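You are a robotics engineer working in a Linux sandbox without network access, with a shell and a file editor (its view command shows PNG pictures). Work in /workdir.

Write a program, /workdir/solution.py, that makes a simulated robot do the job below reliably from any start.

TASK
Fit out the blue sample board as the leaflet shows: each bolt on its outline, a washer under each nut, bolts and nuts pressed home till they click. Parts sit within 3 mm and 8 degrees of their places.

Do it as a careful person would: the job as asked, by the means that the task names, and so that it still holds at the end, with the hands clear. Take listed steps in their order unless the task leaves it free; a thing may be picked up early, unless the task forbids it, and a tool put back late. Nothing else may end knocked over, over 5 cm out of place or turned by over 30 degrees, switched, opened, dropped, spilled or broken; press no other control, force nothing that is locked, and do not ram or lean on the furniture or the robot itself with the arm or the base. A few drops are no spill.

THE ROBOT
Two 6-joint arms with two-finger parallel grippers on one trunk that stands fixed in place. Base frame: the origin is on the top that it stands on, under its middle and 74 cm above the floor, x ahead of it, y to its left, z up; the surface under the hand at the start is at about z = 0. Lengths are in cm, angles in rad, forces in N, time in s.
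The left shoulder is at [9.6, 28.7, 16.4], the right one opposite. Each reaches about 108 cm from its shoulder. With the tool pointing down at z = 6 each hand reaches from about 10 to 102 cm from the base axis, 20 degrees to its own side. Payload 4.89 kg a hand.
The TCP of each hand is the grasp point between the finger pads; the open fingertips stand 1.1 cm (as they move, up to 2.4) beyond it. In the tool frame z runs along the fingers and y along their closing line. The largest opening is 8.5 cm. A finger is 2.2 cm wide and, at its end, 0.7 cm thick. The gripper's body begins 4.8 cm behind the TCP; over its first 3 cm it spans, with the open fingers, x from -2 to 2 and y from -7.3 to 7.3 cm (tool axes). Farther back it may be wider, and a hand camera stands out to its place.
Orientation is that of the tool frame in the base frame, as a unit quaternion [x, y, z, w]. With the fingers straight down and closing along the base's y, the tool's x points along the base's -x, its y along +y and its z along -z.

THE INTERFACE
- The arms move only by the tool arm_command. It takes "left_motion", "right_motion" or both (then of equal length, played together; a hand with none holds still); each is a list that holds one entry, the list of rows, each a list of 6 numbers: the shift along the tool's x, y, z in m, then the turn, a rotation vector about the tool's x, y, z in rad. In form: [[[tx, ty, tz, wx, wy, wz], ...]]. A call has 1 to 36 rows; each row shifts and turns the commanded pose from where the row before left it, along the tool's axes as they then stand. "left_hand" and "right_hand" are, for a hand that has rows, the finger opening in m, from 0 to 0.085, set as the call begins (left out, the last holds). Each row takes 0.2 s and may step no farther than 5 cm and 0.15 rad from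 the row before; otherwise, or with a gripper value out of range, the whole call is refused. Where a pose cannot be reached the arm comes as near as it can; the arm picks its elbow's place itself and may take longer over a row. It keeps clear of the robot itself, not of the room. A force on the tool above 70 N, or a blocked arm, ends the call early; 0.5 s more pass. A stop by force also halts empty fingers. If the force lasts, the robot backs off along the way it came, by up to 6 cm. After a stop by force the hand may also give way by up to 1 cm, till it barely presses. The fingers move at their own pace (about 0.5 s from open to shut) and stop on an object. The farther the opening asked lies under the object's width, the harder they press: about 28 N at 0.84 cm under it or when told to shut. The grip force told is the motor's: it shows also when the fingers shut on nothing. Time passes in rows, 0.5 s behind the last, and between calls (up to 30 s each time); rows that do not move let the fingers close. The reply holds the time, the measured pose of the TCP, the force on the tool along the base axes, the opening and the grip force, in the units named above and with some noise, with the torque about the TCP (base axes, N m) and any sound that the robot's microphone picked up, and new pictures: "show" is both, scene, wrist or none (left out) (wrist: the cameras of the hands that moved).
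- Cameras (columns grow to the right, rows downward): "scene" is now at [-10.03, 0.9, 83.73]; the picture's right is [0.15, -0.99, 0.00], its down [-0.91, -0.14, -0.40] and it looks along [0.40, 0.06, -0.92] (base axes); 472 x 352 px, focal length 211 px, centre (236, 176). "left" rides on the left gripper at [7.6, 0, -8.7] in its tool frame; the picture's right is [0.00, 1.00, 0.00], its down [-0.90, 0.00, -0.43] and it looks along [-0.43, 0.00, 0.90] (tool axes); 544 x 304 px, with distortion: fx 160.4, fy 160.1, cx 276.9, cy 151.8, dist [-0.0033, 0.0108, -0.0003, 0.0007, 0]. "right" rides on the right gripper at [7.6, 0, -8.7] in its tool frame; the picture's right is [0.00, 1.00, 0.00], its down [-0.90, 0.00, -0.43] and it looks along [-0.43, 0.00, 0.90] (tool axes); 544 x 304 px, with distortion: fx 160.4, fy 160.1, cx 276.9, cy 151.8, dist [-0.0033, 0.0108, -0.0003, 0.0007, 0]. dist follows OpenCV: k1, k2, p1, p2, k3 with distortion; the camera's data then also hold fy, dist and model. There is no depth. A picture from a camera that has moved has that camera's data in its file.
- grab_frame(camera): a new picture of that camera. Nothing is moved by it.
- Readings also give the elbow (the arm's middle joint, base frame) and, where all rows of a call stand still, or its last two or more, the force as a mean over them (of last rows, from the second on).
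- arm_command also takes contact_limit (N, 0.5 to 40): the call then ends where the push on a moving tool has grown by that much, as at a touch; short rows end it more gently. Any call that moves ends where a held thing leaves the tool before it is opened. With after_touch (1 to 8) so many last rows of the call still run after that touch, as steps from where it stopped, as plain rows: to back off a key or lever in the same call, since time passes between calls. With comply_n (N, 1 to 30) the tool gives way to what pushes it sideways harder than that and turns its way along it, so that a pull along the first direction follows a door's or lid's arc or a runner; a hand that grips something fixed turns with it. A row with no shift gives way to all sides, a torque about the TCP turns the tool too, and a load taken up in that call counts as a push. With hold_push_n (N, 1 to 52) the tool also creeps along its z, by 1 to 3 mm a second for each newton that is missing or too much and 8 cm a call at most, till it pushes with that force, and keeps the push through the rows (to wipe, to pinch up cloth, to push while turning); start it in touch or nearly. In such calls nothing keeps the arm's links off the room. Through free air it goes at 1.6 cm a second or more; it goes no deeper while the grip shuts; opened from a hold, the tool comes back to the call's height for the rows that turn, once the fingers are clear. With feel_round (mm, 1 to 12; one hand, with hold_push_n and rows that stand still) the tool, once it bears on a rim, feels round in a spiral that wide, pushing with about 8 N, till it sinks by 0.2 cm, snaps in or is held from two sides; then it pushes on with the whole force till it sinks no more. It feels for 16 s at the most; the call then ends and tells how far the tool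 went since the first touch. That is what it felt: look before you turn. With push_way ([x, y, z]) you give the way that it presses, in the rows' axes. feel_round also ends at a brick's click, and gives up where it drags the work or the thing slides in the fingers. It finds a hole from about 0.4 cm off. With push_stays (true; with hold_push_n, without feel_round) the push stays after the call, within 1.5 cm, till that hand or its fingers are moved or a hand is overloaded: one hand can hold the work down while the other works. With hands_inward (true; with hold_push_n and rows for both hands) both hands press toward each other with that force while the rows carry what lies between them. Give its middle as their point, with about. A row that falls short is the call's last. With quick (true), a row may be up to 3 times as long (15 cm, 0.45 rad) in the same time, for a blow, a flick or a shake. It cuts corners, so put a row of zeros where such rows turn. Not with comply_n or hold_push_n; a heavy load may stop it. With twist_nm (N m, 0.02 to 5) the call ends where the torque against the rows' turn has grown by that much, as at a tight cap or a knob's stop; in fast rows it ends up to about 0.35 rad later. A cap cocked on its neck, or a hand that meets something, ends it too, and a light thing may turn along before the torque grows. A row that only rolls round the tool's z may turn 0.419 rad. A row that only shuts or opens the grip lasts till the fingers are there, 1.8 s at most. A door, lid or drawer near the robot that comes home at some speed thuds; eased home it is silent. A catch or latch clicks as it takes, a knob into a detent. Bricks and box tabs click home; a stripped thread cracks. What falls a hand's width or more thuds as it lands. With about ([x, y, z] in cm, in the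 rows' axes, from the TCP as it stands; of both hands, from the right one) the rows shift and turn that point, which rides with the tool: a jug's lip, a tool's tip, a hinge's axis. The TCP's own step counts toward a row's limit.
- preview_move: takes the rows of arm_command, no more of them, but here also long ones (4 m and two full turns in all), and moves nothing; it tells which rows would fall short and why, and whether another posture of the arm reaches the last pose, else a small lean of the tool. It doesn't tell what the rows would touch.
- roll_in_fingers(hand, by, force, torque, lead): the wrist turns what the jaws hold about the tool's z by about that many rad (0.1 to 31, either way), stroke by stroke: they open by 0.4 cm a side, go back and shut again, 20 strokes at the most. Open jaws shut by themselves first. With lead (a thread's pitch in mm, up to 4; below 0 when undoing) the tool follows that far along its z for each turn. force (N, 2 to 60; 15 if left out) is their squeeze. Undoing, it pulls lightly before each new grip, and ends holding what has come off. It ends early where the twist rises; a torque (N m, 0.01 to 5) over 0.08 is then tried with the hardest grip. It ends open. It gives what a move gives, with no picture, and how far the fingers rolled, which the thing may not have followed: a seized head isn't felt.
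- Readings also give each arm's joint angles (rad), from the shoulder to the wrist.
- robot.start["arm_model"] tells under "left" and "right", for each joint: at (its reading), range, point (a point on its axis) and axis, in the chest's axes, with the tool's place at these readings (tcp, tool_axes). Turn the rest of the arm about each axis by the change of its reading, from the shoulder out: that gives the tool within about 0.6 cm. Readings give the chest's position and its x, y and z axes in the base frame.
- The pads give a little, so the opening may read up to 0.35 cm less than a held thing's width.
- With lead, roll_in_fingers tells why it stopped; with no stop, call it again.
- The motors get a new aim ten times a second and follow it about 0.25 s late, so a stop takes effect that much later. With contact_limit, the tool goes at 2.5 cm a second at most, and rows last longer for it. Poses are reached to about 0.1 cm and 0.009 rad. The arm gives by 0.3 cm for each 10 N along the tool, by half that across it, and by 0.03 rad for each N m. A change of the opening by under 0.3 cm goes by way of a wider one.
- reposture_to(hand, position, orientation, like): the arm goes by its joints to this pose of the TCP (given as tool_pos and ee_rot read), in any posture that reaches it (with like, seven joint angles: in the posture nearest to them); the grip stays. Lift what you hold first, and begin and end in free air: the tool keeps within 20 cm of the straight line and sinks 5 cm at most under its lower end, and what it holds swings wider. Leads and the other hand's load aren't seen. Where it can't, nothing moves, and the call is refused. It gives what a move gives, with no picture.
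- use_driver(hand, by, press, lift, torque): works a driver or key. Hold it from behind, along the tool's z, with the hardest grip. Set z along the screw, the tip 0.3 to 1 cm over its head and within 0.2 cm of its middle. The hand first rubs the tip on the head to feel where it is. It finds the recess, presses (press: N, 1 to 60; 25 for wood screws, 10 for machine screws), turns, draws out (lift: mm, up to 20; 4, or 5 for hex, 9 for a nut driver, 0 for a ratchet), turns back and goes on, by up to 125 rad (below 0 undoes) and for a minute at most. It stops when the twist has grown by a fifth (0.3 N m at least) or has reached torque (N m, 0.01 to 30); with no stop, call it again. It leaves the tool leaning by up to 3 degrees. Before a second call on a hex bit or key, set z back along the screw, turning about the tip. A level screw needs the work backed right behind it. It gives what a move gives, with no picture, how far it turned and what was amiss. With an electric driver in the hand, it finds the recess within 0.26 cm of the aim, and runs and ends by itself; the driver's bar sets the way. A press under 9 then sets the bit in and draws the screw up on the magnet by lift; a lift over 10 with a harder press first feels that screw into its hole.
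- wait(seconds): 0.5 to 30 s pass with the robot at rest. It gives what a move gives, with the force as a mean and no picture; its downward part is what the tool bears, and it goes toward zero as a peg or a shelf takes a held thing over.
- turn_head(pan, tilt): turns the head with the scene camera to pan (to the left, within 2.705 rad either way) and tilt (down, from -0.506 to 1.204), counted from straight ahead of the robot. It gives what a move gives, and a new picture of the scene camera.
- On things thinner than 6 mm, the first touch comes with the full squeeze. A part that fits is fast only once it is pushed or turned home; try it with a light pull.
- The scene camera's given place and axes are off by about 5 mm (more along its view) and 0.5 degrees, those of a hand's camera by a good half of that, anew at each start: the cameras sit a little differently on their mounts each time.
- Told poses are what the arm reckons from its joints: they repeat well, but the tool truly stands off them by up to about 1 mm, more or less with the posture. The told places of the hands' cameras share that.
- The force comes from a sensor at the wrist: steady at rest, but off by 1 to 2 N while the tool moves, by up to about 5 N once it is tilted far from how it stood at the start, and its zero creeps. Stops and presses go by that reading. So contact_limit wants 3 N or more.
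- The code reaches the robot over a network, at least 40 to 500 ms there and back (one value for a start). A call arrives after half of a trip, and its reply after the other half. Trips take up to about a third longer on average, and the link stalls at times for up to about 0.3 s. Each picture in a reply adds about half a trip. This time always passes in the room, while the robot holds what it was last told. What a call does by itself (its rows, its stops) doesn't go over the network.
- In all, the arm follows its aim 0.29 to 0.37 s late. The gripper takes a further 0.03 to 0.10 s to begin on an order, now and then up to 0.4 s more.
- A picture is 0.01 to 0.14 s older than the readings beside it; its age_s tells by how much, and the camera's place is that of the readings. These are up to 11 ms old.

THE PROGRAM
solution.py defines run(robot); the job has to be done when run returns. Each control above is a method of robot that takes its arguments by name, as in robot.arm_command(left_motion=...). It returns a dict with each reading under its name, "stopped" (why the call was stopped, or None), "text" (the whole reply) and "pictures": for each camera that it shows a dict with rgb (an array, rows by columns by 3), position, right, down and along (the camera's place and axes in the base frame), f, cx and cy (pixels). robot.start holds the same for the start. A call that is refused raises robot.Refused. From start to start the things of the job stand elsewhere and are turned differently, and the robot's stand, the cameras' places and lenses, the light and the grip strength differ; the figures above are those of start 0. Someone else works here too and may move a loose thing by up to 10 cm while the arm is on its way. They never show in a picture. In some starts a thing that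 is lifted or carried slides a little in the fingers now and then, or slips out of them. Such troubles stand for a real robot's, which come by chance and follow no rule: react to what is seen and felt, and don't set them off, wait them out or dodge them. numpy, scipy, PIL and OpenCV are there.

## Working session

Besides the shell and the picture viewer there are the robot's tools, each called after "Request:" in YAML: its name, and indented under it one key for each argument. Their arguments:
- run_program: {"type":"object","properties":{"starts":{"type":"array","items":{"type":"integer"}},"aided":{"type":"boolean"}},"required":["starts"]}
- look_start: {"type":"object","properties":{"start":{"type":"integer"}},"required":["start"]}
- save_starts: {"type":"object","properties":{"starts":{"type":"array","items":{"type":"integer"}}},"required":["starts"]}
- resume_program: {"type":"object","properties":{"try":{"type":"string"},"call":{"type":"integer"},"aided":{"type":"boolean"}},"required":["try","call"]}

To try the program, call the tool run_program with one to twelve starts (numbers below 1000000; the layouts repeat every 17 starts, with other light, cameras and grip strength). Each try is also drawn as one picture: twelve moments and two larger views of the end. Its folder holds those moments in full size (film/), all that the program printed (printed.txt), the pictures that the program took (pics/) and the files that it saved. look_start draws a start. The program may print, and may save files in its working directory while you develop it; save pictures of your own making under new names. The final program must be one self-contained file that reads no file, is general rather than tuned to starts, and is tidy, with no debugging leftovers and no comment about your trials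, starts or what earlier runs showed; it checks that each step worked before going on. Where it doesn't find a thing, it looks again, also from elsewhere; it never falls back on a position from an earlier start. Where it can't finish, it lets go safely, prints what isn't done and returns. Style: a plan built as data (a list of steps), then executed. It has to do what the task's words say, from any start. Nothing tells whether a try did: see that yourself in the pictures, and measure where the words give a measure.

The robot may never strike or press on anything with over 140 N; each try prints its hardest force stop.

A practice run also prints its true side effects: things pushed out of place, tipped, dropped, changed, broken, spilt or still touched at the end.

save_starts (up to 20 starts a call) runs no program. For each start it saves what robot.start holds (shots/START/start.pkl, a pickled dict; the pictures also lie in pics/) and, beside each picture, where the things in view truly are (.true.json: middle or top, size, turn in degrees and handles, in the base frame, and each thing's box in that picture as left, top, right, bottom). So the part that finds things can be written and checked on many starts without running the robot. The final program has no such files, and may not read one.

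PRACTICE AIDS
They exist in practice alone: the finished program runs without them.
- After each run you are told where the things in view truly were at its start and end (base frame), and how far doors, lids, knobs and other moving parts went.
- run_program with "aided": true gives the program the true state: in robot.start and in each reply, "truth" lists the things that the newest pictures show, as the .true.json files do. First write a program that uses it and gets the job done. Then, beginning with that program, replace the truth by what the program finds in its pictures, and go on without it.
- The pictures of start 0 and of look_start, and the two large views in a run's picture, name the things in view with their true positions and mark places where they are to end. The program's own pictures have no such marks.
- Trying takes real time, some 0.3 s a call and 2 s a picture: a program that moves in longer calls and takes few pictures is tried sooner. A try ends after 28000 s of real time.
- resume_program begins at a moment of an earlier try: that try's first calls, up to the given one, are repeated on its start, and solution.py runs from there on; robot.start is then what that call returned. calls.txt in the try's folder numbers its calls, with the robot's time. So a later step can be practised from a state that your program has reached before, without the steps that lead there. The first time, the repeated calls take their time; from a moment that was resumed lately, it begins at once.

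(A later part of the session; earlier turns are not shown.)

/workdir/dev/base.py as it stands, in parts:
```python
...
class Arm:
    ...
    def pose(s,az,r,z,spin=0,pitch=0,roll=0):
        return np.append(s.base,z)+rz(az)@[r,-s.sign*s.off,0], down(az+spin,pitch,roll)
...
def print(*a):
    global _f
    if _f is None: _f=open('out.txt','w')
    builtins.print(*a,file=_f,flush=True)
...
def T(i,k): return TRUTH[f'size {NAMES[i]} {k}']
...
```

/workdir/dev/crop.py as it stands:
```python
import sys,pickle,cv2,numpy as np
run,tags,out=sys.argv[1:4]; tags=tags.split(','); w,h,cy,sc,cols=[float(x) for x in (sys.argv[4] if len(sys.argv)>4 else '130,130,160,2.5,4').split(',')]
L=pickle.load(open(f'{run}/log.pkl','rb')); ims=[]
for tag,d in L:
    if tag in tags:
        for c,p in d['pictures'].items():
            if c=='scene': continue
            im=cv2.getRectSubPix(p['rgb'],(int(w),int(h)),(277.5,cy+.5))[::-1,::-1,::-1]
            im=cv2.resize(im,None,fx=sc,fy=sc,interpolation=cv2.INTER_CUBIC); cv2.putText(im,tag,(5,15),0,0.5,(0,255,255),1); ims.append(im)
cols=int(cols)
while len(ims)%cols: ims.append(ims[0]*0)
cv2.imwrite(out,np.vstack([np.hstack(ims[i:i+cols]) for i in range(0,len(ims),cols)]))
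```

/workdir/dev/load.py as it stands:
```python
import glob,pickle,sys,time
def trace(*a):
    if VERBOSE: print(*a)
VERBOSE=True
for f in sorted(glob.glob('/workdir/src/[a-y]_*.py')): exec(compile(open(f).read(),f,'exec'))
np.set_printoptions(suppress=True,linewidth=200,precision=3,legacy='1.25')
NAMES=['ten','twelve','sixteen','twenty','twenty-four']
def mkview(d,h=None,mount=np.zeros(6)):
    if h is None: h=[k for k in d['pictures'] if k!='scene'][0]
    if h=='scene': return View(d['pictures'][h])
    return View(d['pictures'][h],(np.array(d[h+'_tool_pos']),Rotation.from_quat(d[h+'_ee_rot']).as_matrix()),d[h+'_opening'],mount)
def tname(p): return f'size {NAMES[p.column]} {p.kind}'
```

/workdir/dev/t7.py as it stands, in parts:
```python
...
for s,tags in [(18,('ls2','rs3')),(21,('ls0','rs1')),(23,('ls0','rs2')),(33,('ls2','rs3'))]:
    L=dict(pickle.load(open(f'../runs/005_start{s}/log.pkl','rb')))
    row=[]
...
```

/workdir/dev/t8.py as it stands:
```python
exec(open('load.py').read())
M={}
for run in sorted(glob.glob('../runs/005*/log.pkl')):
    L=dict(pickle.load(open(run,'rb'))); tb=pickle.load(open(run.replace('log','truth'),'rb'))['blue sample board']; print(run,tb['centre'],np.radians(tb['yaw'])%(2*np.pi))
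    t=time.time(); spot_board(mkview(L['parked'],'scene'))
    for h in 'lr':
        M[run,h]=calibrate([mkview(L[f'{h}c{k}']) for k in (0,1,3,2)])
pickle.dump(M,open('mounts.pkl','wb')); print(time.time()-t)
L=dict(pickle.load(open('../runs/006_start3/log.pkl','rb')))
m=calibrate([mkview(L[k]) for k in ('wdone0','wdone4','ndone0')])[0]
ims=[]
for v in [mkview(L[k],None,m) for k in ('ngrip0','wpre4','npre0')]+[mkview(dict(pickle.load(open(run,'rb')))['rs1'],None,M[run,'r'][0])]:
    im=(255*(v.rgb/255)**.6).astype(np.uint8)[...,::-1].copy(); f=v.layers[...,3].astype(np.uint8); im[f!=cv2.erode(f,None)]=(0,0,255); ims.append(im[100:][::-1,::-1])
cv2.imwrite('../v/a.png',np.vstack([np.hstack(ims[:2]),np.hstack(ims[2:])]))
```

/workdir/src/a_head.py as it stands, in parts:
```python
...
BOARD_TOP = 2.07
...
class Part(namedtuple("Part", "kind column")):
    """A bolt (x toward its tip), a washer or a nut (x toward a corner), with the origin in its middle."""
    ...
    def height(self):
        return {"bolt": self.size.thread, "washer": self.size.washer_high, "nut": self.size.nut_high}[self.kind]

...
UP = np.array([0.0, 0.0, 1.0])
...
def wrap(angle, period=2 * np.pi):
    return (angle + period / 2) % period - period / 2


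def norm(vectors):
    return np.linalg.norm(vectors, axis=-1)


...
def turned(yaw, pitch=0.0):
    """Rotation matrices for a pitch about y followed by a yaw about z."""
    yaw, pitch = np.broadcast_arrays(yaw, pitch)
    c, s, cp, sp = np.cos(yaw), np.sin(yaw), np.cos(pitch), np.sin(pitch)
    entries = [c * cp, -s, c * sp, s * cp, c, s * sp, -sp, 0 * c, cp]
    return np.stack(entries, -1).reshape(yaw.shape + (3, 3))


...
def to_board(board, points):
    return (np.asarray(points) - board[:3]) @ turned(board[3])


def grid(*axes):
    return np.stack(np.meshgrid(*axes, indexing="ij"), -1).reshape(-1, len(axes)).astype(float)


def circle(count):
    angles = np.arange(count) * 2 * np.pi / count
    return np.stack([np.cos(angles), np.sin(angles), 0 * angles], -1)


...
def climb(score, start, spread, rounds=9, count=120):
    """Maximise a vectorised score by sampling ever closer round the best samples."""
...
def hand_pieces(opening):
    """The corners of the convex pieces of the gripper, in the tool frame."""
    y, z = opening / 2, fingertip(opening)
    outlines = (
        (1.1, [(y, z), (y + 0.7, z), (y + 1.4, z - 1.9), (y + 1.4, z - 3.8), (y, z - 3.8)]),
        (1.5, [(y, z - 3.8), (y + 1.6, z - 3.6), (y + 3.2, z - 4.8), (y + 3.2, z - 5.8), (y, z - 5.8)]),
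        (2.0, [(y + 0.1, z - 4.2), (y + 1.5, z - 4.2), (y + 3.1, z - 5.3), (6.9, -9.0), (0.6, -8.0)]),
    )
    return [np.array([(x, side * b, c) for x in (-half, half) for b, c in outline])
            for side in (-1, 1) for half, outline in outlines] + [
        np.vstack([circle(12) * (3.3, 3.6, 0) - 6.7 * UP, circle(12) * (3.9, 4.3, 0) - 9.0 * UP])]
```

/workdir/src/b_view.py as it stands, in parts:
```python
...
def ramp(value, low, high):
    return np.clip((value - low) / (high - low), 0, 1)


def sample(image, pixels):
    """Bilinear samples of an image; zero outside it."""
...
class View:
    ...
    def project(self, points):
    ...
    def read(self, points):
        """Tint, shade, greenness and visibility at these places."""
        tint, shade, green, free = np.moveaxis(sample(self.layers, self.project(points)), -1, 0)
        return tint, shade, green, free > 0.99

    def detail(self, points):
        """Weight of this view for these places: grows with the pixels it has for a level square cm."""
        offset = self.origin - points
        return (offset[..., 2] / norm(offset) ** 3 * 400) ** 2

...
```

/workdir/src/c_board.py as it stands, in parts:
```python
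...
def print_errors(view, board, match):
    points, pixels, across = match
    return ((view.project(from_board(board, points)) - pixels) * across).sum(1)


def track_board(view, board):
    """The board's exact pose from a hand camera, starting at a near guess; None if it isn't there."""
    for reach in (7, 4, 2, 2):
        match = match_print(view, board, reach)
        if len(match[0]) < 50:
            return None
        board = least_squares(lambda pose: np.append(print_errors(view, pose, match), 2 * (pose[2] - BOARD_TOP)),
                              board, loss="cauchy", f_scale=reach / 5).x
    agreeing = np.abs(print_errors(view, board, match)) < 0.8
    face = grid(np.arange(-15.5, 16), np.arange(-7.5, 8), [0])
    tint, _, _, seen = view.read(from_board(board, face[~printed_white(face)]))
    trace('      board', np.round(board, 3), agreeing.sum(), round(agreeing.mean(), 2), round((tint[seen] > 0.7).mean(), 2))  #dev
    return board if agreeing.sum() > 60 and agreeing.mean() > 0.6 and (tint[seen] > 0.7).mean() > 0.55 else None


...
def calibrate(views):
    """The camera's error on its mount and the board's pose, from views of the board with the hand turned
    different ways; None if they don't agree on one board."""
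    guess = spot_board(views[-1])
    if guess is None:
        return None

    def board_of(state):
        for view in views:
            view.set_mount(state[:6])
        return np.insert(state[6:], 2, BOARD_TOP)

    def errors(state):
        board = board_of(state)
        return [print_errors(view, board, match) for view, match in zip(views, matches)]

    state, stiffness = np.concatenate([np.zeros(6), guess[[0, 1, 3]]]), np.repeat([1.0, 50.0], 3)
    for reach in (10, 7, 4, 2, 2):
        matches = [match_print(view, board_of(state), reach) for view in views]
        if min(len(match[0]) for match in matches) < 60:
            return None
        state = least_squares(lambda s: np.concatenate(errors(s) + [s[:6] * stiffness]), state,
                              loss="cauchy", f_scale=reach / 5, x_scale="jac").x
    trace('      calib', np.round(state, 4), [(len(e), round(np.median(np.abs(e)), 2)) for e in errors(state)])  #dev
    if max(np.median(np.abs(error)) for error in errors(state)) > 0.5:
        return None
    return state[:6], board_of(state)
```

View /workdir/v/a.png

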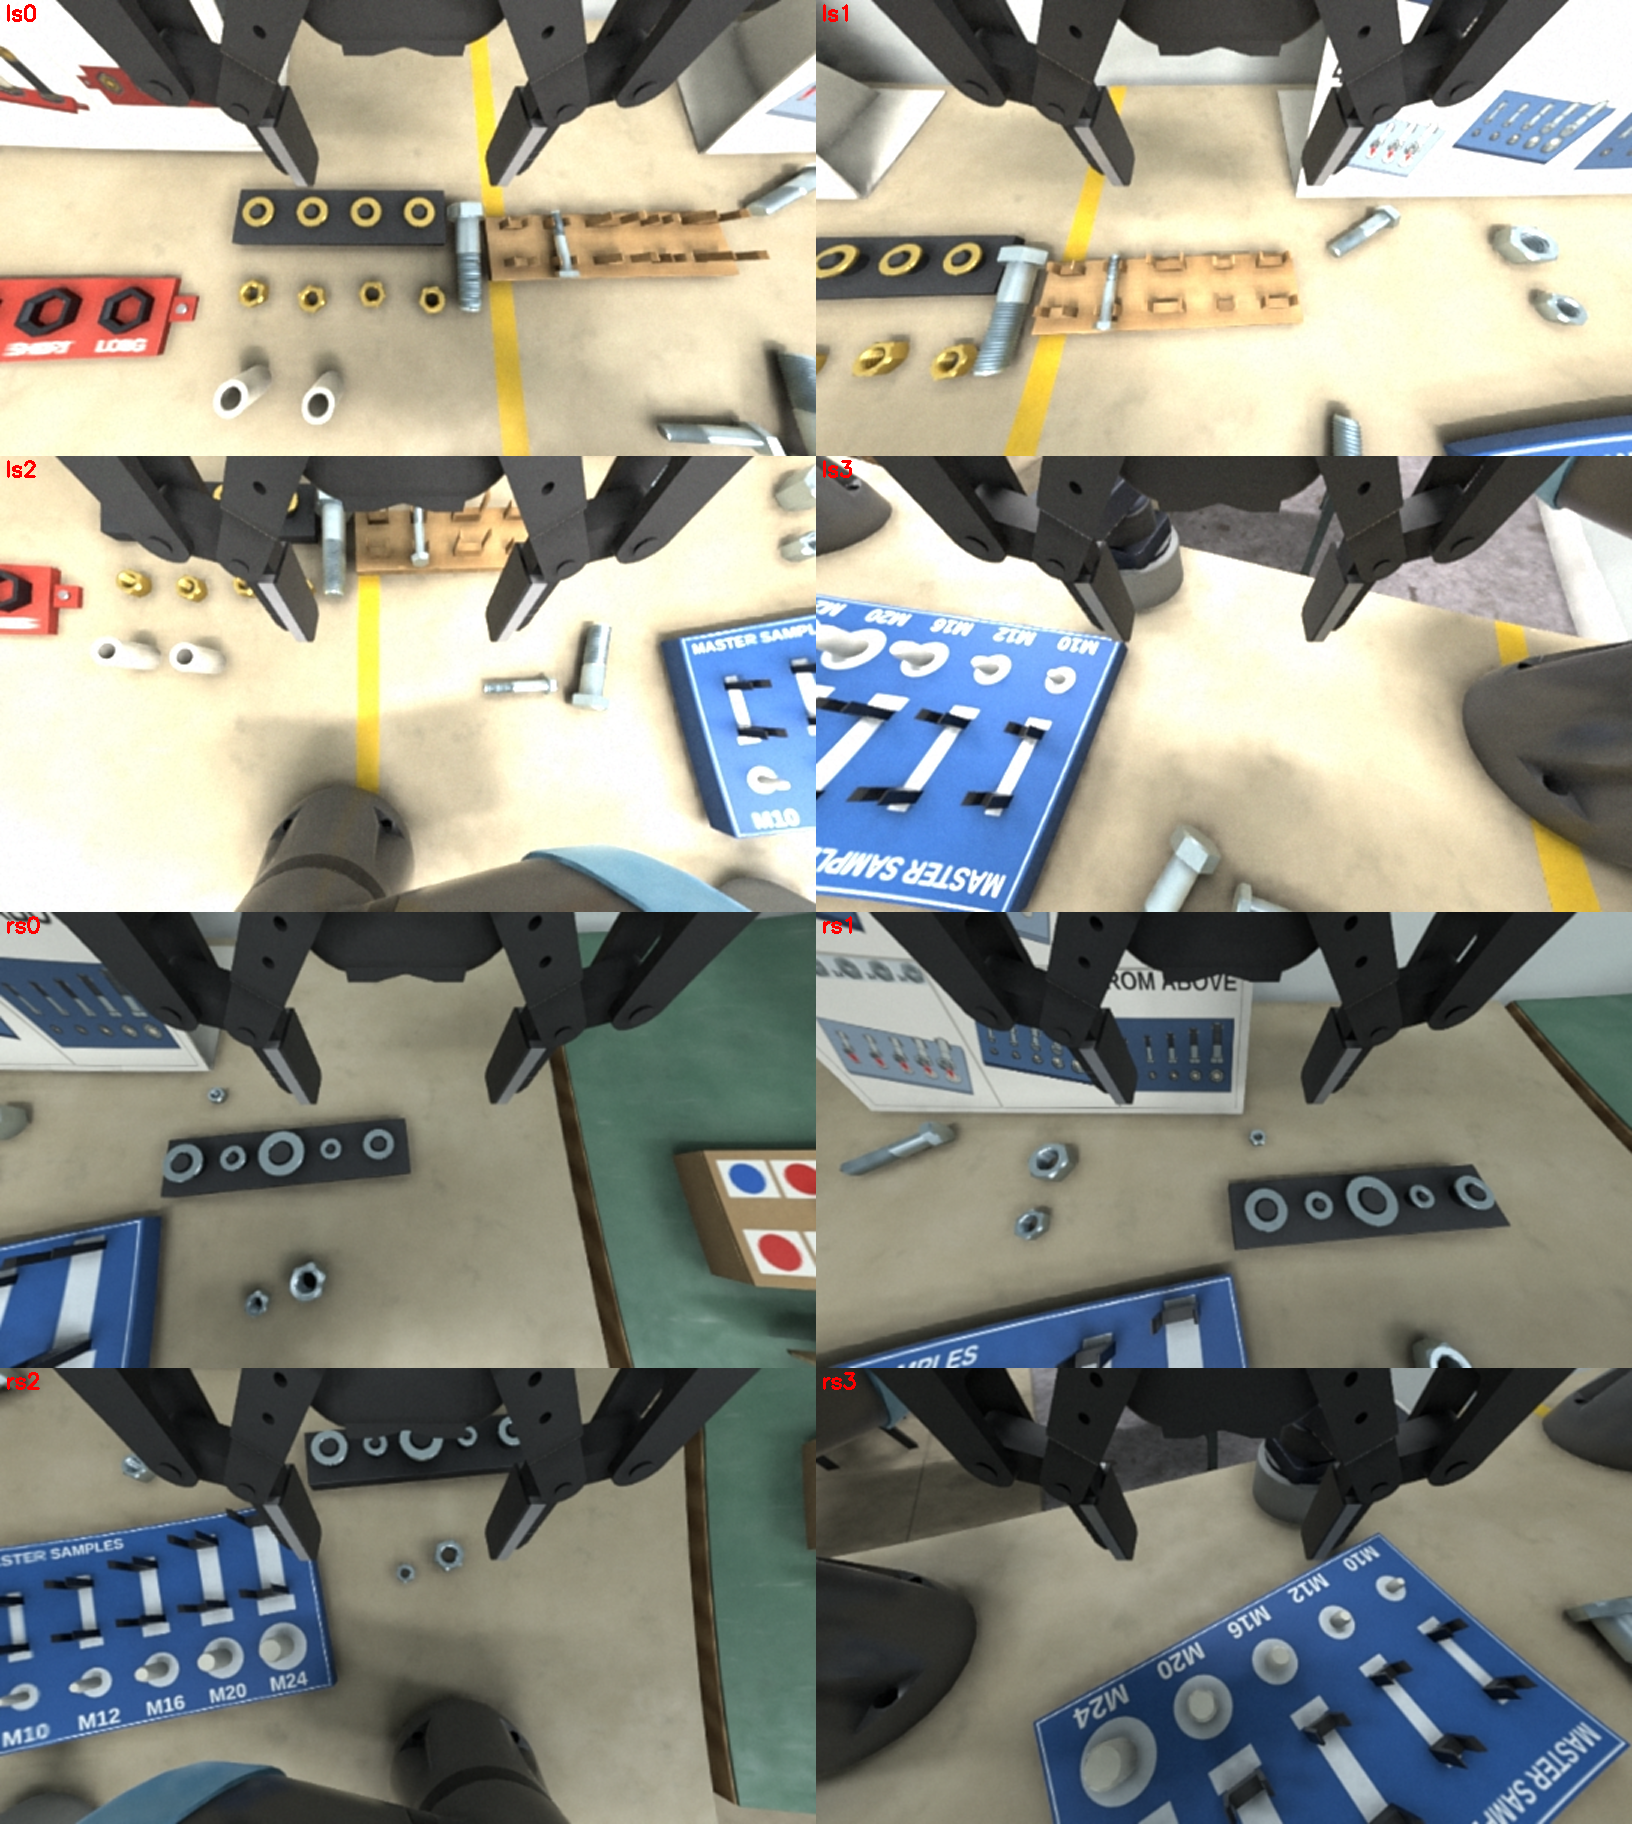

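```bash
cd /workdir && python3 - <<'E'
import re
p='src/c_board.py'; s=open(p).read()
s=s.replace('''def track_board(view, board):''','''def softened(errors, scale):
    """Errors bent so that, squared, outliers weigh little."""
    return scale * np.sign(errors) * np.sqrt(np.log1p((errors / scale) ** 2))


def track_board(view, board):''')
s=s.replace('''        board = least_squares(lambda pose: np.append(print_errors(view, pose, match), 2 * (pose[2] - BOARD_TOP)),
                              board, loss="cauchy", f_scale=reach / 5).x
''','''        board = least_squares(lambda pose: np.append(softened(print_errors(view, pose, match), reach / 5),
                                                     15 * (pose[2] - BOARD_TOP)), board).x
''')
s=s.replace('''        state = least_squares(lambda s: np.concatenate(errors(s) + [s[:6] * stiffness]), state,
                              loss="cauchy", f_scale=reach / 5, x_scale="jac").x
''','''        state = least_squares(lambda s: np.append(softened(np.concatenate(errors(s)), reach / 5), s[:6] * stiffness),
                              state, x_scale="jac").x
''')
open(p,'w').write(s)
p='src/a_head.py'; s=open(p).read()
s=s.replace('''    return [np.array([(x, side * b, c) for x in (-half, half) for b, c in outline])
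            for side in (-1, 1) for half, outline in outlines] + [
        np.vstack([circle(12) * (3.3, 3.6, 0) - 6.7 * UP, circle(12) * (3.9, 4.3, 0) - 9.0 * UP])]
''','''    palm = [np.vstack([circle(12) * (3.3, 3.6, 0) - 6.7 * UP, circle(12) * (3.9, 4.3, 0) - 9.0 * UP]),
            grid([-1.6, 1.6], [-1.9, 1.9], [-9.0, -6.0])]
    return palm + [np.array([(x, side * b, c) for x in (-half, half) for b, c in outline])
                   for side in (-1, 1) for half, outline in outlines]
''')
open(p,'w').write(s)
E
cd dev && python3 t8.py
```

```text
../runs/005_start18/log.pkl [33.5, 12.7, 2.7] 4.6600291028248595
      spot 0.7 [32.5   14.     2.07   4.669]
      spot 0.63 [33.    13.     2.07   4.669]
      calib [-0.006  0.363  0.306 -0.    -0.007  0.01  33.464 12.613  4.643] [(354, 0.24), (327, 0.21), (347, 0.17), (444, 0.15)]
      spot 0.6 [33.5   12.5    2.07   4.669]
      calib [ 0.336  0.096 -0.106 -0.    -0.001  0.001 33.512 12.571  4.649] [(364, 0.17), (353, 0.12), (334, 0.11), (441, 0.15)]
../runs/005_start19/log.pkl [20.8, 3.8, 2.7] 1.6406094968746698
      spot 0.66 [21.     4.     2.07   1.614]
      spot 0.64 [21.     4.     2.07   1.614]
      calib [ 0.009 -0.333  0.179  0.    -0.001 -0.002 20.815  3.731  1.63 ] [(382, 0.14), (376, 0.15), (363, 0.14), (441, 0.13)]
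      spot 0.68 [21.     4.     2.07   1.614]
      calib [-0.319 -0.194  0.14  -0.001 -0.001  0.001 20.831  3.732  1.636] [(381, 0.12), (359, 0.11), (380, 0.13), (435, 0.1)]
../runs/005_start21/log.pkl [22.4, -10.8, 2.7] 4.886921905584122
      spot 0.73 [ 23.5   -11.      2.07    4.887]
      spot 0.64 [ 22.5   -11.      2.07    4.887]
      calib [  0.09   -0.143   0.104  -0.002   0.003  -0.002  22.432 -10.754   4.889] [(338, 0.25), (344, 0.24), (339, 0.21), (429, 0.29)]
      spot 0.64 [ 22.5   -11.      2.07    4.887]
      calib [  0.22    0.06   -0.024  -0.006  -0.001   0.003  22.416 -10.792   4.889] [(365, 0.13), (349, 0.11), (356, 0.1), (433, 0.09)]
../runs/005_start22/log.pkl [25.1, 2.5, 2.7] 6.213372137099813
      spot 0.65 [24.5    3.5    2.07   6.196]
      spot 0.57 [25.     2.5    2.07   6.196]
      calib [ 0.04   0.111  0.048  0.     0.003  0.001 25.101  2.453  6.214] [(363, 0.12), (364, 0.13), (429, 0.12), (338, 0.15)]
      spot 0.54 [24.5    2.5    2.07   6.196]
      calib [-0.018  0.17  -0.105 -0.008  0.002 -0.004 25.053  2.479  6.214] [(348, 0.11), (437, 0.12), (376, 0.09), (344, 0.17)]
../runs/005_start23/log.pkl [31.2, 11.4, 2.7] 4.6600291028248595
      spot 0.68 [39.5   14.     2.07   4.712]
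      spot 0.59 [31.    11.5    2.07   4.669]
      calib [-0.01   0.155 -0.069 -0.003 -0.003 -0.002 31.17  11.355  4.652] [(249, 0.14), (307, 0.16), (290, 0.17), (374, 0.18)]
      spot 0.57 [31.    11.5    2.07   4.669]
      calib [ 0.051 -0.131  0.454  0.002 -0.001  0.004 31.206 11.464  4.651] [(237, 0.16), (284, 0.21), (305, 0.15), (372, 0.22)]
../runs/005_start28/log.pkl [21.2, 2.7, 2.7] 1.413716694115407
      spot 0.65 [21.    3.5   2.07  1.44]
      spot 0.62 [21.     3.     2.07   1.396]
      calib [-0.041 -0.042  0.164  0.001 -0.002  0.002 21.174  2.661  1.417] [(372, 0.11), (366, 0.11), (366, 0.13), (402, 0.12)]
      spot 0.63 [21.    3.    2.07  1.44]
      calib [-0.23   0.197  0.787  0.001 -0.004  0.009 21.117  2.676  1.408] [(385, 0.16), (351, 0.16), (373, 0.17), (422, 0.15)]
../runs/005_start32/log.pkl [33.5, 13.0, 2.7] 4.71238898038469
      spot 0.74 [32.5   12.5    2.07   4.712]
      spot 0.65 [34.    13.     2.07   4.712]
      calib [-0.023 -0.267  0.056  0.     0.005 -0.001 33.491 12.998  4.716] [(348, 0.13), (350, 0.09), (359, 0.11), (427, 0.11)]
      spot 0.63 [33.5   13.     2.07   4.712]
      calib [-0.141 -0.223  0.495 -0.001  0.003 -0.    33.458 12.982  4.712] [(367, 0.14), (351, 0.1), (350, 0.1), (426, 0.13)]
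../runs/005_start33/log.pkl [30.1, 2.1, 2.7] 4.729842272904633
      spot 0.74 [30.     2.5    2.07   4.712]
      spot 0.56 [30.     2.     2.07   4.712]
      calib [ 0.333  0.095 -0.652 -0.001 -0.002  0.004 30.097  2.047  4.733] [(365, 0.1), (368, 0.1), (377, 0.14), (435, 0.1)]
      spot 0.62 [30.5    2.5    2.07   4.756]
      calib [-0.38  -0.285  0.065 -0.006  0.006  0.003 30.148  2.082  4.734] [(365, 0.18), (350, 0.11), (350, 0.12), (425, 0.1)]
0.7459075450897217
      spot 0.43 [33.5    2.5    2.07   4.712]
      calib [ 0.01   1.064  0.968 -0.004  0.001  0.003 34.843  3.231  4.717] [(336, 0.26), (347, 0.1), (336, 0.2)]
```

View /workdir/v/a.png

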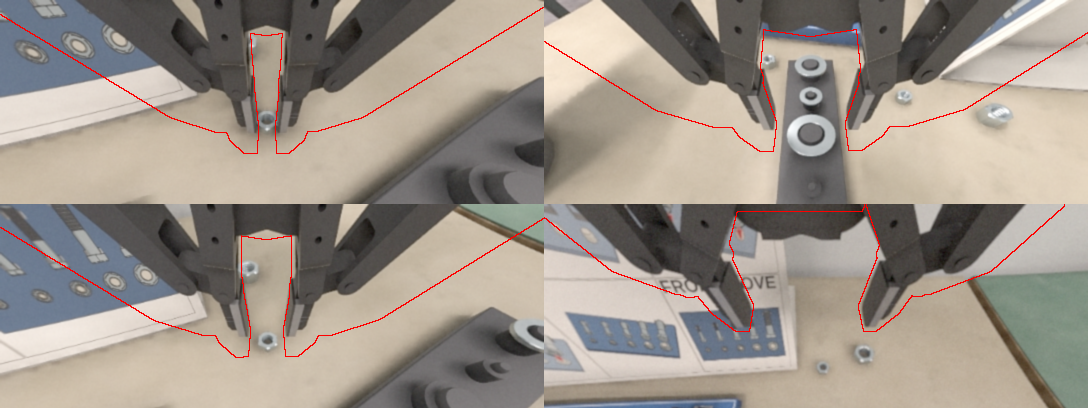

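```bash
cd /workdir && sed -i 's/circle(12) \* (3.3, 3.6, 0) - 6.7 \* UP/circle(12) * (3.3, 3.6, 0) - 5.9 * UP/; s/grid(\[-1.6, 1.6\], \[-1.9, 1.9\], \[-9.0, -6.0\])/grid([-1.6, 1.6], [-2.1, 2.1], [-9.0, -5.0])/' src/a_head.py && python3 dev/crop.py runs/006_start3 nlook0,npre0,ngrip0,nover0,nlook4,npre4,ngrip4,nover4,wlook0,wpre0,wgrip0,wover0,pre0,grip0,lift0,over0,pre3,grip3,over3,wover4 v/a.png 130,130,170,2.5,4
```

```text
(no output)
```

View /workdir/v/a.png

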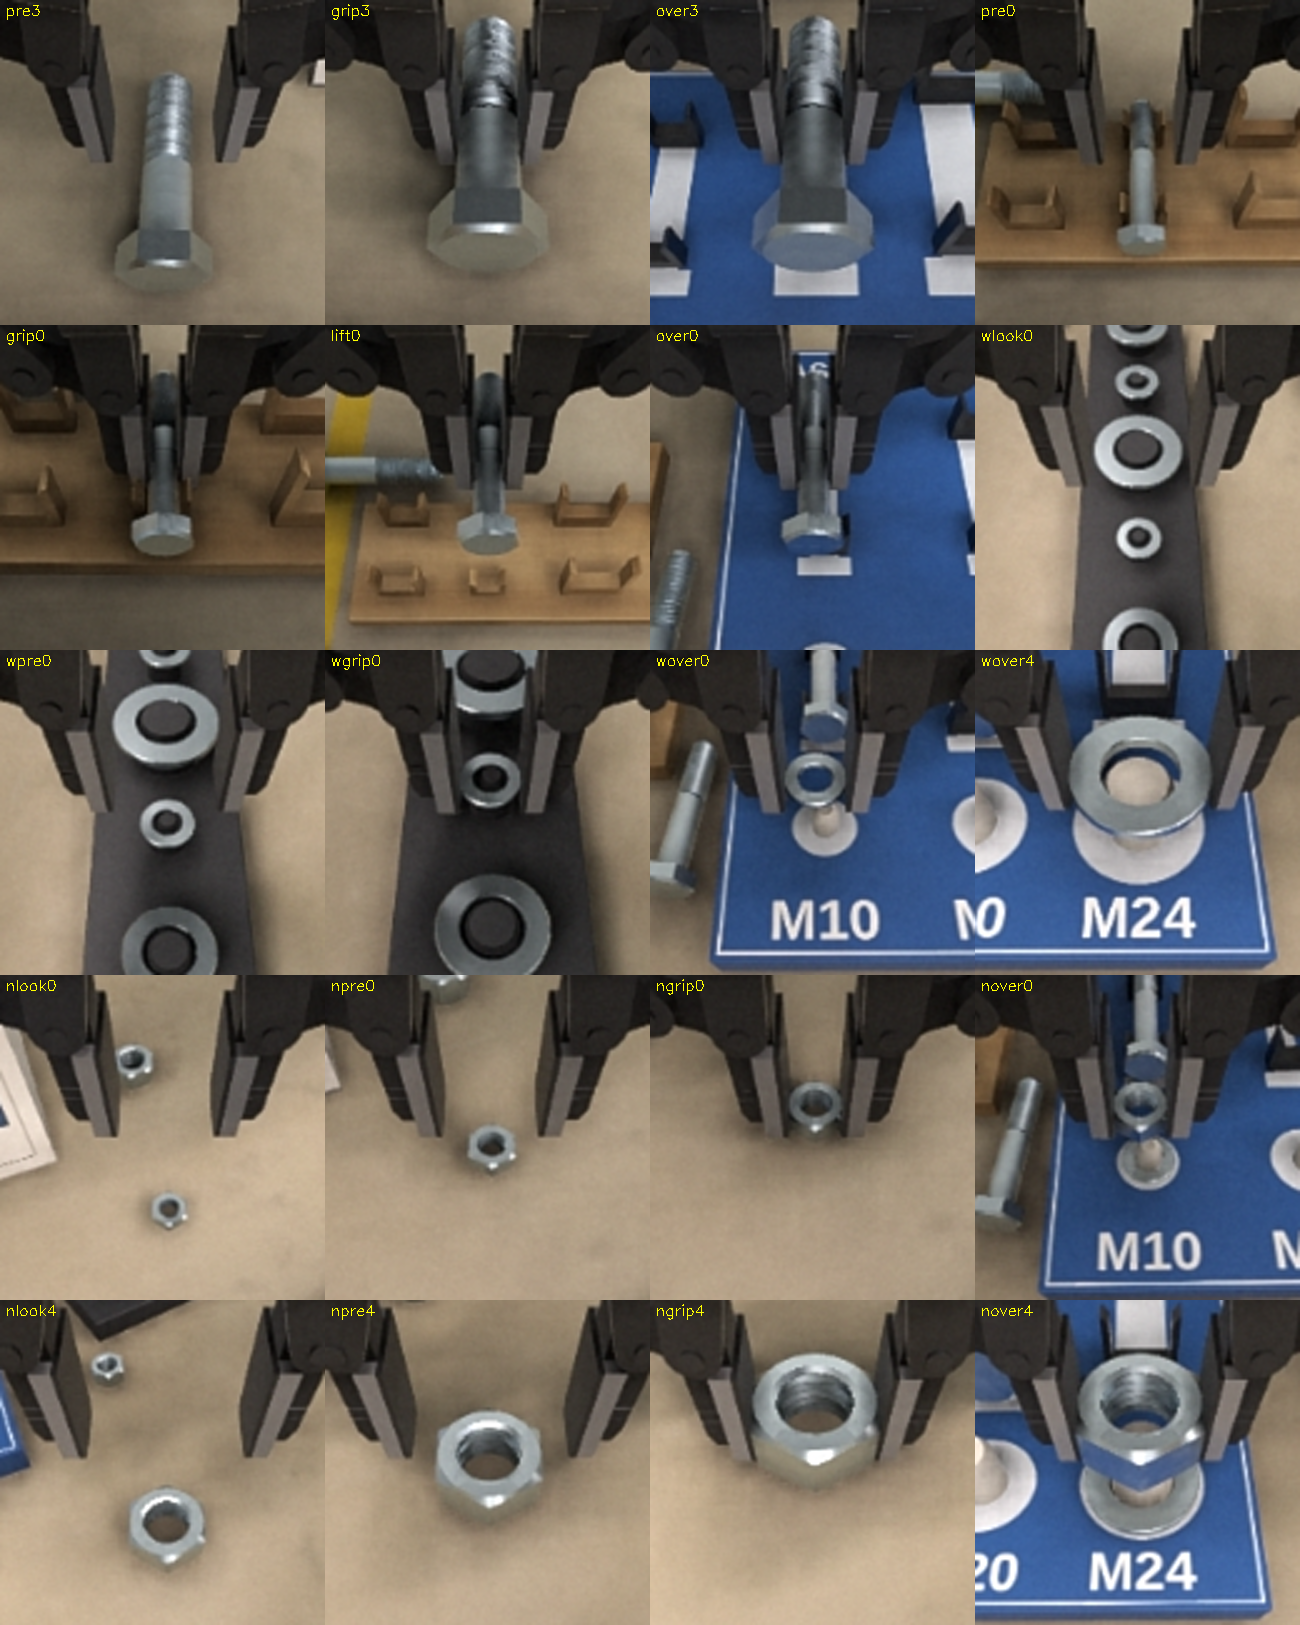

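```bash
cd /workdir && cat > src/d_parts.py <<'E'
# ---------------------------------------------------------------- finding the parts

@lru_cache(None)
def outline(part):
    """Points on the rim of the part's upper side, with their outward normals. The lower side and upright
    faces are left out: they mirror whatever the part lies on."""
    size = part.size
    if part.kind == "bolt":
        shank, head, end = size.thread / 2, 0.53 * size.flats, size.length / 2
        rims = [(x, shank, 0.4, (0, 1)) for x in np.linspace(size.head + 0.6 - end, end - 0.4, 7)]
        rims += [(size.head * k - end, head, 0.4, (0, 1)) for k in (0.3, 0.7)]
        rims += [(size.head - end, head, angle, (1, 0)) for angle in (0.5, 0.7)]
        rims += [(0.05 - end, head, angle, (-1, 0)) for angle in (0.75, 1.1, 1.4)]
        rims += [(end - 0.05, 0.9 * shank, angle, (1, 0)) for angle in (0.9, 1.35)]
        rows = [(x, side * radius * np.cos(angle), radius * np.sin(angle), nx, side * ny, 0)
                for side in (-1, 1) for x, radius, angle, (nx, ny) in rims]
        return np.array(rows)[:, :3], np.array(rows)[:, 3:]
    rim, hole = circle(30), circle(12)
    radius, normals = np.full(len(rim), part.width / 2), rim
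    if part.kind == "nut":
        radius /= np.cos(np.arange(len(rim)) % 5 * np.pi / 15 - np.pi / 6)
    outer = rim * radius[:, None] - 0.58 * (radius[:, None] - part.width / 2) * UP
    return np.vstack([outer, hole * 0.52 * size.thread]) + part.height / 2 * UP, np.vstack([normals, -hole])


def footprint(part, points):
    """How far these places, in the part's axes, lie outside its shadow."""
    size, x, y = part.size, points[..., 0], np.abs(points[..., 1])
    if part.kind != "bolt":
        return np.hypot(x, y) - part.width * (0.53 if part.kind == "nut" else 0.5)
    head = np.maximum(np.abs(x + (size.length - size.head) / 2) - size.head / 2, y - 0.53 * size.flats)
    return np.minimum(head, np.maximum(np.abs(x) - size.length / 2, y - size.thread / 2))


def steel(tint, shade, green):
    return ramp(tint, 0.08, 0.26) * ramp(tint, 0.9, 0.65) * ramp(shade, -1.15, -0.5) * ramp(green, 0.17, 0.1)


def frame_of(pose):
    return pose[..., :3], turned(pose[..., 3], pose[..., 4])


def placed(frame, points):
    """Points given in one frame, or in a stack of frames, in the base's axes."""
    return frame[0][..., None, :] + points @ np.swapaxes(frame[1], -1, -2)


def outline_score(part, frames, view, gap=1.3):
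    """From 0 to 1, how well the view shows steel inside the part's outline and something else outside."""
    points, normals = outline(part)
    pixels = view.project(placed(frames, points))
    outward = view.project(placed(frames, points + 0.05 * normals)) - pixels
    outward *= gap / (norm(outward)[..., None] + 1e-9)
    inner, outer = sample(view.layers, pixels - outward), sample(view.layers, pixels + outward)
    contrast = np.tanh(norm((inner - outer)[..., :3] * (4.0, 1.2, 3.0)))
    score = contrast * (0.2 + 0.8 * steel(inner[..., 0], inner[..., 1], inner[..., 2]))
    return np.where(inner[..., 3] + outer[..., 3] > 1.98, score, 0.3).mean(-1)


def fit_part(part, pose, views, spread):
    """Settle a rough pose in the views that show it best; gives the score and the pose."""
    points = placed(frame_of(pose), outline(part)[0])
    weights = np.array([np.sqrt(view.detail(pose[:3])) * ramp(view.read(points)[3].mean(), 0.6, 1) for view in views])
    chosen = [k for k in np.argsort(-weights)[:3] if weights[k] > 0.1 * weights.max()]
    if not chosen:
        return 0.0, pose

    def score(poses):
        return sum(weights[k] * outline_score(part, frame_of(poses), views[k]) for k in chosen) / weights[chosen].sum()

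    pose = climb(score, pose, spread)
    return float(score(pose)), pose


def steel_map(views, xs, ys, z):
    """A plan of where the views show steel at this height."""
    points = grid(xs, ys, [z])
    total, weights = 0.0, 1e-5
    for view in views:
        tint, shade, green, seen = view.read(points)
        weight = seen * view.detail(points)
        total, weights = total + weight * steel(tint, shade, green), weights + weight
    return (total / weights).reshape(len(xs), len(ys)).astype(np.float32)


def likely_poses(part, views, area, supports, allowed, count):
    """Rough poses where the plan of steel looks most like the part, lying at one of these support heights."""
    step = 0.25
    reach = np.ceil((part.size.length if part.kind == "bolt" else part.width) / 2 + 1.2)
    xs, ys = (np.arange(low - reach, high + reach, step) for low, high in area)
    span = np.arange(-reach, reach + 0.01, step)
    found = []
    for support in supports:
        z = support + part.lying_z
        plan = steel_map(views, xs, ys, z + part.height * 0.35)
        yaws = np.radians(np.arange(0, 360, 7.5)) if part.kind == "bolt" else [0.0]
        scores = []
        for yaw in yaws:
            local = grid(span, span, [0]) @ turned(yaw)
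            outside = footprint(part, local)
            body = (outside < -0.05) & (part.kind == "bolt" or norm(local) > 0.45 * part.size.thread)
            border = (outside > 0.15) & (outside < 0.8)
            pattern = (body / body.sum() - border / border.sum()).reshape(len(span), -1)
            scores.append(cv2.matchTemplate(plan, pattern.astype(np.float32), cv2.TM_CCORR))
        best = np.max(scores, 0)
        for i, j in np.argwhere((best > 0.15) & (best == cv2.dilate(best, np.ones((7, 7))))):
            pose = np.array([xs[i] + reach, ys[j] + reach, z, yaws[np.argmax([s[i, j] for s in scores])], 0.0])
            if allowed(pose):
                found.append((best[i, j], pose))
    return [pose for _, pose in sorted(found, key=lambda entry: -entry[0])[:count]]


def settle(part, pose, views):
    """The best fit near a rough pose, trying a bolt both ways round."""
    spread = {"bolt": (0.3, 0.3, 0.2, 0.06, 0.03), "washer": (0.25, 0.25, 0.15, 0, 0), "nut": (0.2, 0.2, 0, 0.3, 0)}
    turns = (0, np.pi) if part.kind == "bolt" else (0,)
    return max((fit_part(part, pose + (0, 0, 0, turn, 0), views, spread[part.kind]) for turn in turns),
               key=lambda fit: fit[0])


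E
cat > dev/t9.py <<'E'
exec(open('load.py').read())
M=pickle.load(open('mounts.pkl','rb'))
SUP={'bolt':(0,1.7),'washer':(2.6,),'nut':(0,)}
for run in sorted(glob.glob('../runs/005*/log.pkl'))[int(sys.argv[1]):int(sys.argv[2])]:
    L=dict(pickle.load(open(run,'rb'))); T=pickle.load(open(run.replace('log','truth'),'rb')); print(run); t0=time.time()
    V=[mkview(d,None,M[run,t[0]][0]) for t,d in L.items() if t[1]=='s' or t[1:] in ('c0','c2')]
    board=M[run,'r'][1]
    ok=lambda p:(np.abs(to_board(board,p[:3])[:2])-BOARD_HALF).max()>0 and min(norm(p[:2]-(6,42)),norm(p[:2]-(6,-42)))>7.5 and norm(p[:2])>4.5
    for kind in SUP:
      for c in range(5):
        p=Part(kind,c); t=T.get(tname(p))
        if t is None: print(p,'no truth'); continue
        C=likely_poses(p,V,((-3,62),(-54,68)),SUP[kind],ok,6)
        F=[settle(p,q,V) for q in C]
        good=[k for k,f in enumerate(F) if norm(f[1][:2]-t['centre'][:2])<1.5]
        bad=max([f for k,f in enumerate(F) if k not in good],key=lambda f:f[0])
        if not good: print('  ',p,'MISSED',t['centre'],bad); continue
        s,q=max([F[k] for k in good],key=lambda f:f[0])
        dy=np.degrees(wrap(q[3]-np.radians(t['yaw']+90),{'bolt':2*np.pi,'nut':np.pi/3,'washer':1e-9}[kind]))
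        print(f'  {str(p):11} rank {good[0]} s {s:.2f} other {bad[0]:.2f} {"!!" if bad[0]>s else "  "} err',np.round(q[:3]-t['centre'],2),f'{dy:.0f}',np.round(bad[1][:3],1) if bad[0]>s-.05 else '')
    print(time.time()-t0)
E
cd dev && python3 t9.py 0 3
```

```text
../runs/005_start18/log.pkl
  M10 bolt    rank 3 s 0.63 other 0.62    err [-0.1  -0.09 -0.08] -1 [36.  60.3  2.5]
  M12 bolt    rank 2 s 0.42 other 0.63 !! err [ 0.08 -0.16 -0.46] 1 [36.2 59.9  2.6]
  M16 bolt    rank 1 s 0.53 other 0.46    err [ 0.15 -0.08 -0.16] 2 
  M20 bolt    rank 1 s 0.48 other 0.47    err [ 0.06 -0.18 -0.06] -1 [28.2 59.7  1.4]
  M24 bolt    rank 0 s 0.42 other 0.48 !! err [ 0.16  0.1  -0.23] 2 [55.9 28.2  1.4]
  M10 washer  rank 2 s 0.65 other 0.44    err [ 0.03 -0.14 -0.15] -0 
  M12 washer  rank 0 s 0.66 other 0.58    err [ 0.01 -0.11  0.05] -0 
  M16 washer  rank 3 s 0.68 other 0.45    err [ 0.02 -0.15 -0.2 ] -0 
  M20 washer  rank 0 s 0.64 other 0.41    err [-0.01 -0.13 -0.1 ] -0 
  M24 washer  rank 0 s 0.64 other 0.43    err [ 0.04 -0.15 -0.12] -0 
  M10 nut     rank 1 s 0.45 other 0.55 !! err [-0.21 -0.39  0.  ] 6 [12.5 -3.1  0.4]
  M12 nut     rank 0 s 0.51 other 0.47    err [ 0.1  -0.17  0.  ] 18 [34.9 63.9  0.5]
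  M16 nut     rank 0 s 0.52 other 0.52 !! err [-0.15 -0.31 -0.05] 5 [12.2 -8.8  0.6]
  M20 nut     rank 0 s 0.50 other 0.45    err [ 0.1  -0.16  0.  ] 2 [ 42.8 -29.1   0.8]
  M24 nut     rank 0 s 0.42 other 0.33    err [-0.14  0.07 -0.05] -1 
6.444477796554565
../runs/005_start19/log.pkl
  M10 bolt    rank 3 s 0.60 other 0.52    err [-0.08 -0.02 -0.14] -1 
  M12 bolt    rank 2 s 0.49 other 0.53 !! err [ 0.03 -0.03 -0.28] -1 [29.2 50.6  2.3]
  M16 bolt    rank 1 s 0.43 other 0.45 !! err [ 0.06  0.05 -0.29] -3 [37.9  7.3  1.3]
  M20 bolt    rank 0 s 0.50 other 0.46    err [ 0.11 -0.07 -0.26] 2 [49.4 17.7  3. ]
  M24 bolt    rank 0 s 0.49 other 0.40    err [ 0.05 -0.09 -0.19] -0 
   M10 washer MISSED [35.8, -34.2, 2.7] (0.6570937756777419, array([  3.838, -15.41 ,   2.593,   0.   ,   0.   ]))
  M12 washer  rank 3 s 0.81 other 0.66    err [ 0.01 -0.05 -0.02] 0 
  M16 washer  rank 1 s 0.78 other 0.57    err [ 0.   -0.02 -0.14] 0 
  M20 washer  rank 0 s 0.81 other 0.54    err [-0.02 -0.1  -0.09] 0 
  M24 washer  rank 1 s 0.78 other 0.42    err [ 0.03  0.01 -0.08] 0 
  M10 nut     rank 1 s 0.57 other 0.63 !! err [-0.06 -0.04  0.  ] 2 [ 22.1 -38.4   0.4]
  M12 nut     rank 0 s 0.59 other 0.66 !! err [-0.04  0.04  0.  ] 3 [  2.3 -15.4   0.5]
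  M16 nut     rank 0 s 0.64 other 0.56    err [ 0.17 -0.05 -0.05] 0 
  M20 nut     rank 0 s 0.61 other 0.43    err [ 0.12 -0.01  0.  ] 0 
  M24 nut     rank 0 s 0.54 other 0.48    err [ 0.02 -0.06 -0.05] 2 
6.178196907043457
../runs/005_start21/log.pkl
  M10 bolt    rank 5 s 0.57 other 0.44    err [ 0.03 -0.01 -0.18] -1 
  M12 bolt    rank 1 s 0.42 other 0.44 !! err [-0.08 -0.05 -0.27] -3 [46.5  8.9  1.1]
  M16 bolt    rank 0 s 0.47 other 0.42    err [-0.08 -0.   -0.04] 2 [40.7 42.8  1.3]
  M20 bolt    rank 3 s 0.38 other 0.51 !! err [ 0.09 -0.02 -0.21] -2 [40.  43.2  1.6]
  M24 bolt    rank 0 s 0.56 other 0.31    err [-0.01  0.12 -0.24] 92 
  M10 washer  rank 0 s 0.77 other 0.55    err [-0.09  0.05 -0.16] 0 
  M12 washer  rank 0 s 0.80 other 0.66    err [-0.11  0.11 -0.09] 0 
  M16 washer  rank 0 s 0.77 other 0.44    err [-0.06  0.09 -0.21] 0 
  M20 washer  rank 1 s 0.76 other 0.47    err [-0.01  0.1  -0.16] 0 
  M24 washer  rank 0 s 0.80 other 0.36    err [-0.1   0.13 -0.12] 0 
  M10 nut     rank 1 s 0.62 other 0.61    err [-0.12  0.09  0.  ] 6 [ 27.3 -36.3   0.4]
  M12 nut     rank 0 s 0.59 other 0.49    err [-0.06  0.08  0.  ] 2 
  M16 nut     rank 0 s 0.60 other 0.53    err [-0.03  0.01 -0.05] -0 
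  M20 nut     rank 0 s 0.59 other 0.53    err [-0.08  0.08  0.  ] 1 
  M24 nut     rank 0 s 0.51 other 0.51    err [-0.05  0.08 -0.05] -1 [ 40.4 -28.5   1. ]
6.205610513687134
```

```bash
cd /workdir/dev && cat > t10.py <<'E'
exec(open('load.py').read())
M=pickle.load(open('mounts.pkl','rb'))
rows=[]
for s in (18,19,21,33):
    run=f'../runs/005_start{s}/log.pkl'
    L=dict(pickle.load(open(run,'rb'))); T=pickle.load(open(run.replace('log','truth'),'rb'))
    V=[mkview(d,None,M[run,t[0]][0]) for t,d in L.items() if t[1]=='s' or t[1:] in ('c0','c2')]
    a=[];b=[]
    for p in [Part('bolt',c) for c in range(5)]+[Part('nut',c) for c in (0,2,4)]:
        t=T[tname(p)]; pose=np.array([*t['centre'],np.radians(t['yaw']+90),0]); pts=placed(frame_of(pose),outline(p)[0])
        v=max(V,key=lambda v:v.detail(pose[:3])*(v.read(pts)[3].mean()>.95)); px=v.project(pts); c=(px.max(0)+px.min(0))/2; r=np.ptp(px,axis=0).max()*.5+7; k=100/r
        A=np.array([[k,0,100-k*c[0]],[0,k,100-k*c[1]]])
        im=cv2.warpAffine(v.rgb,A,(200,200),flags=cv2.INTER_CUBIC).clip(0,255).astype(np.uint8)[...,::-1].copy()
        l=cv2.warpAffine(v.layers,A,(200,200)); tm=cv2.applyColorMap(np.clip((l[...,0]+.1)/.7*255,0,255).astype(np.uint8),cv2.COLORMAP_JET)
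        for q in (px-c)*k+100: cv2.circle(im,tuple(q.round().astype(int)),1,(0,0,255),-1); cv2.circle(tm,tuple(q.round().astype(int)),1,(0,0,0),-1)
        a.append(im);b.append(tm)
    rows+=[np.hstack(a),np.hstack(b)]
cv2.imwrite('../v/a.png',np.vstack(rows))
E
python3 t10.py
```

```text
(no output)
```

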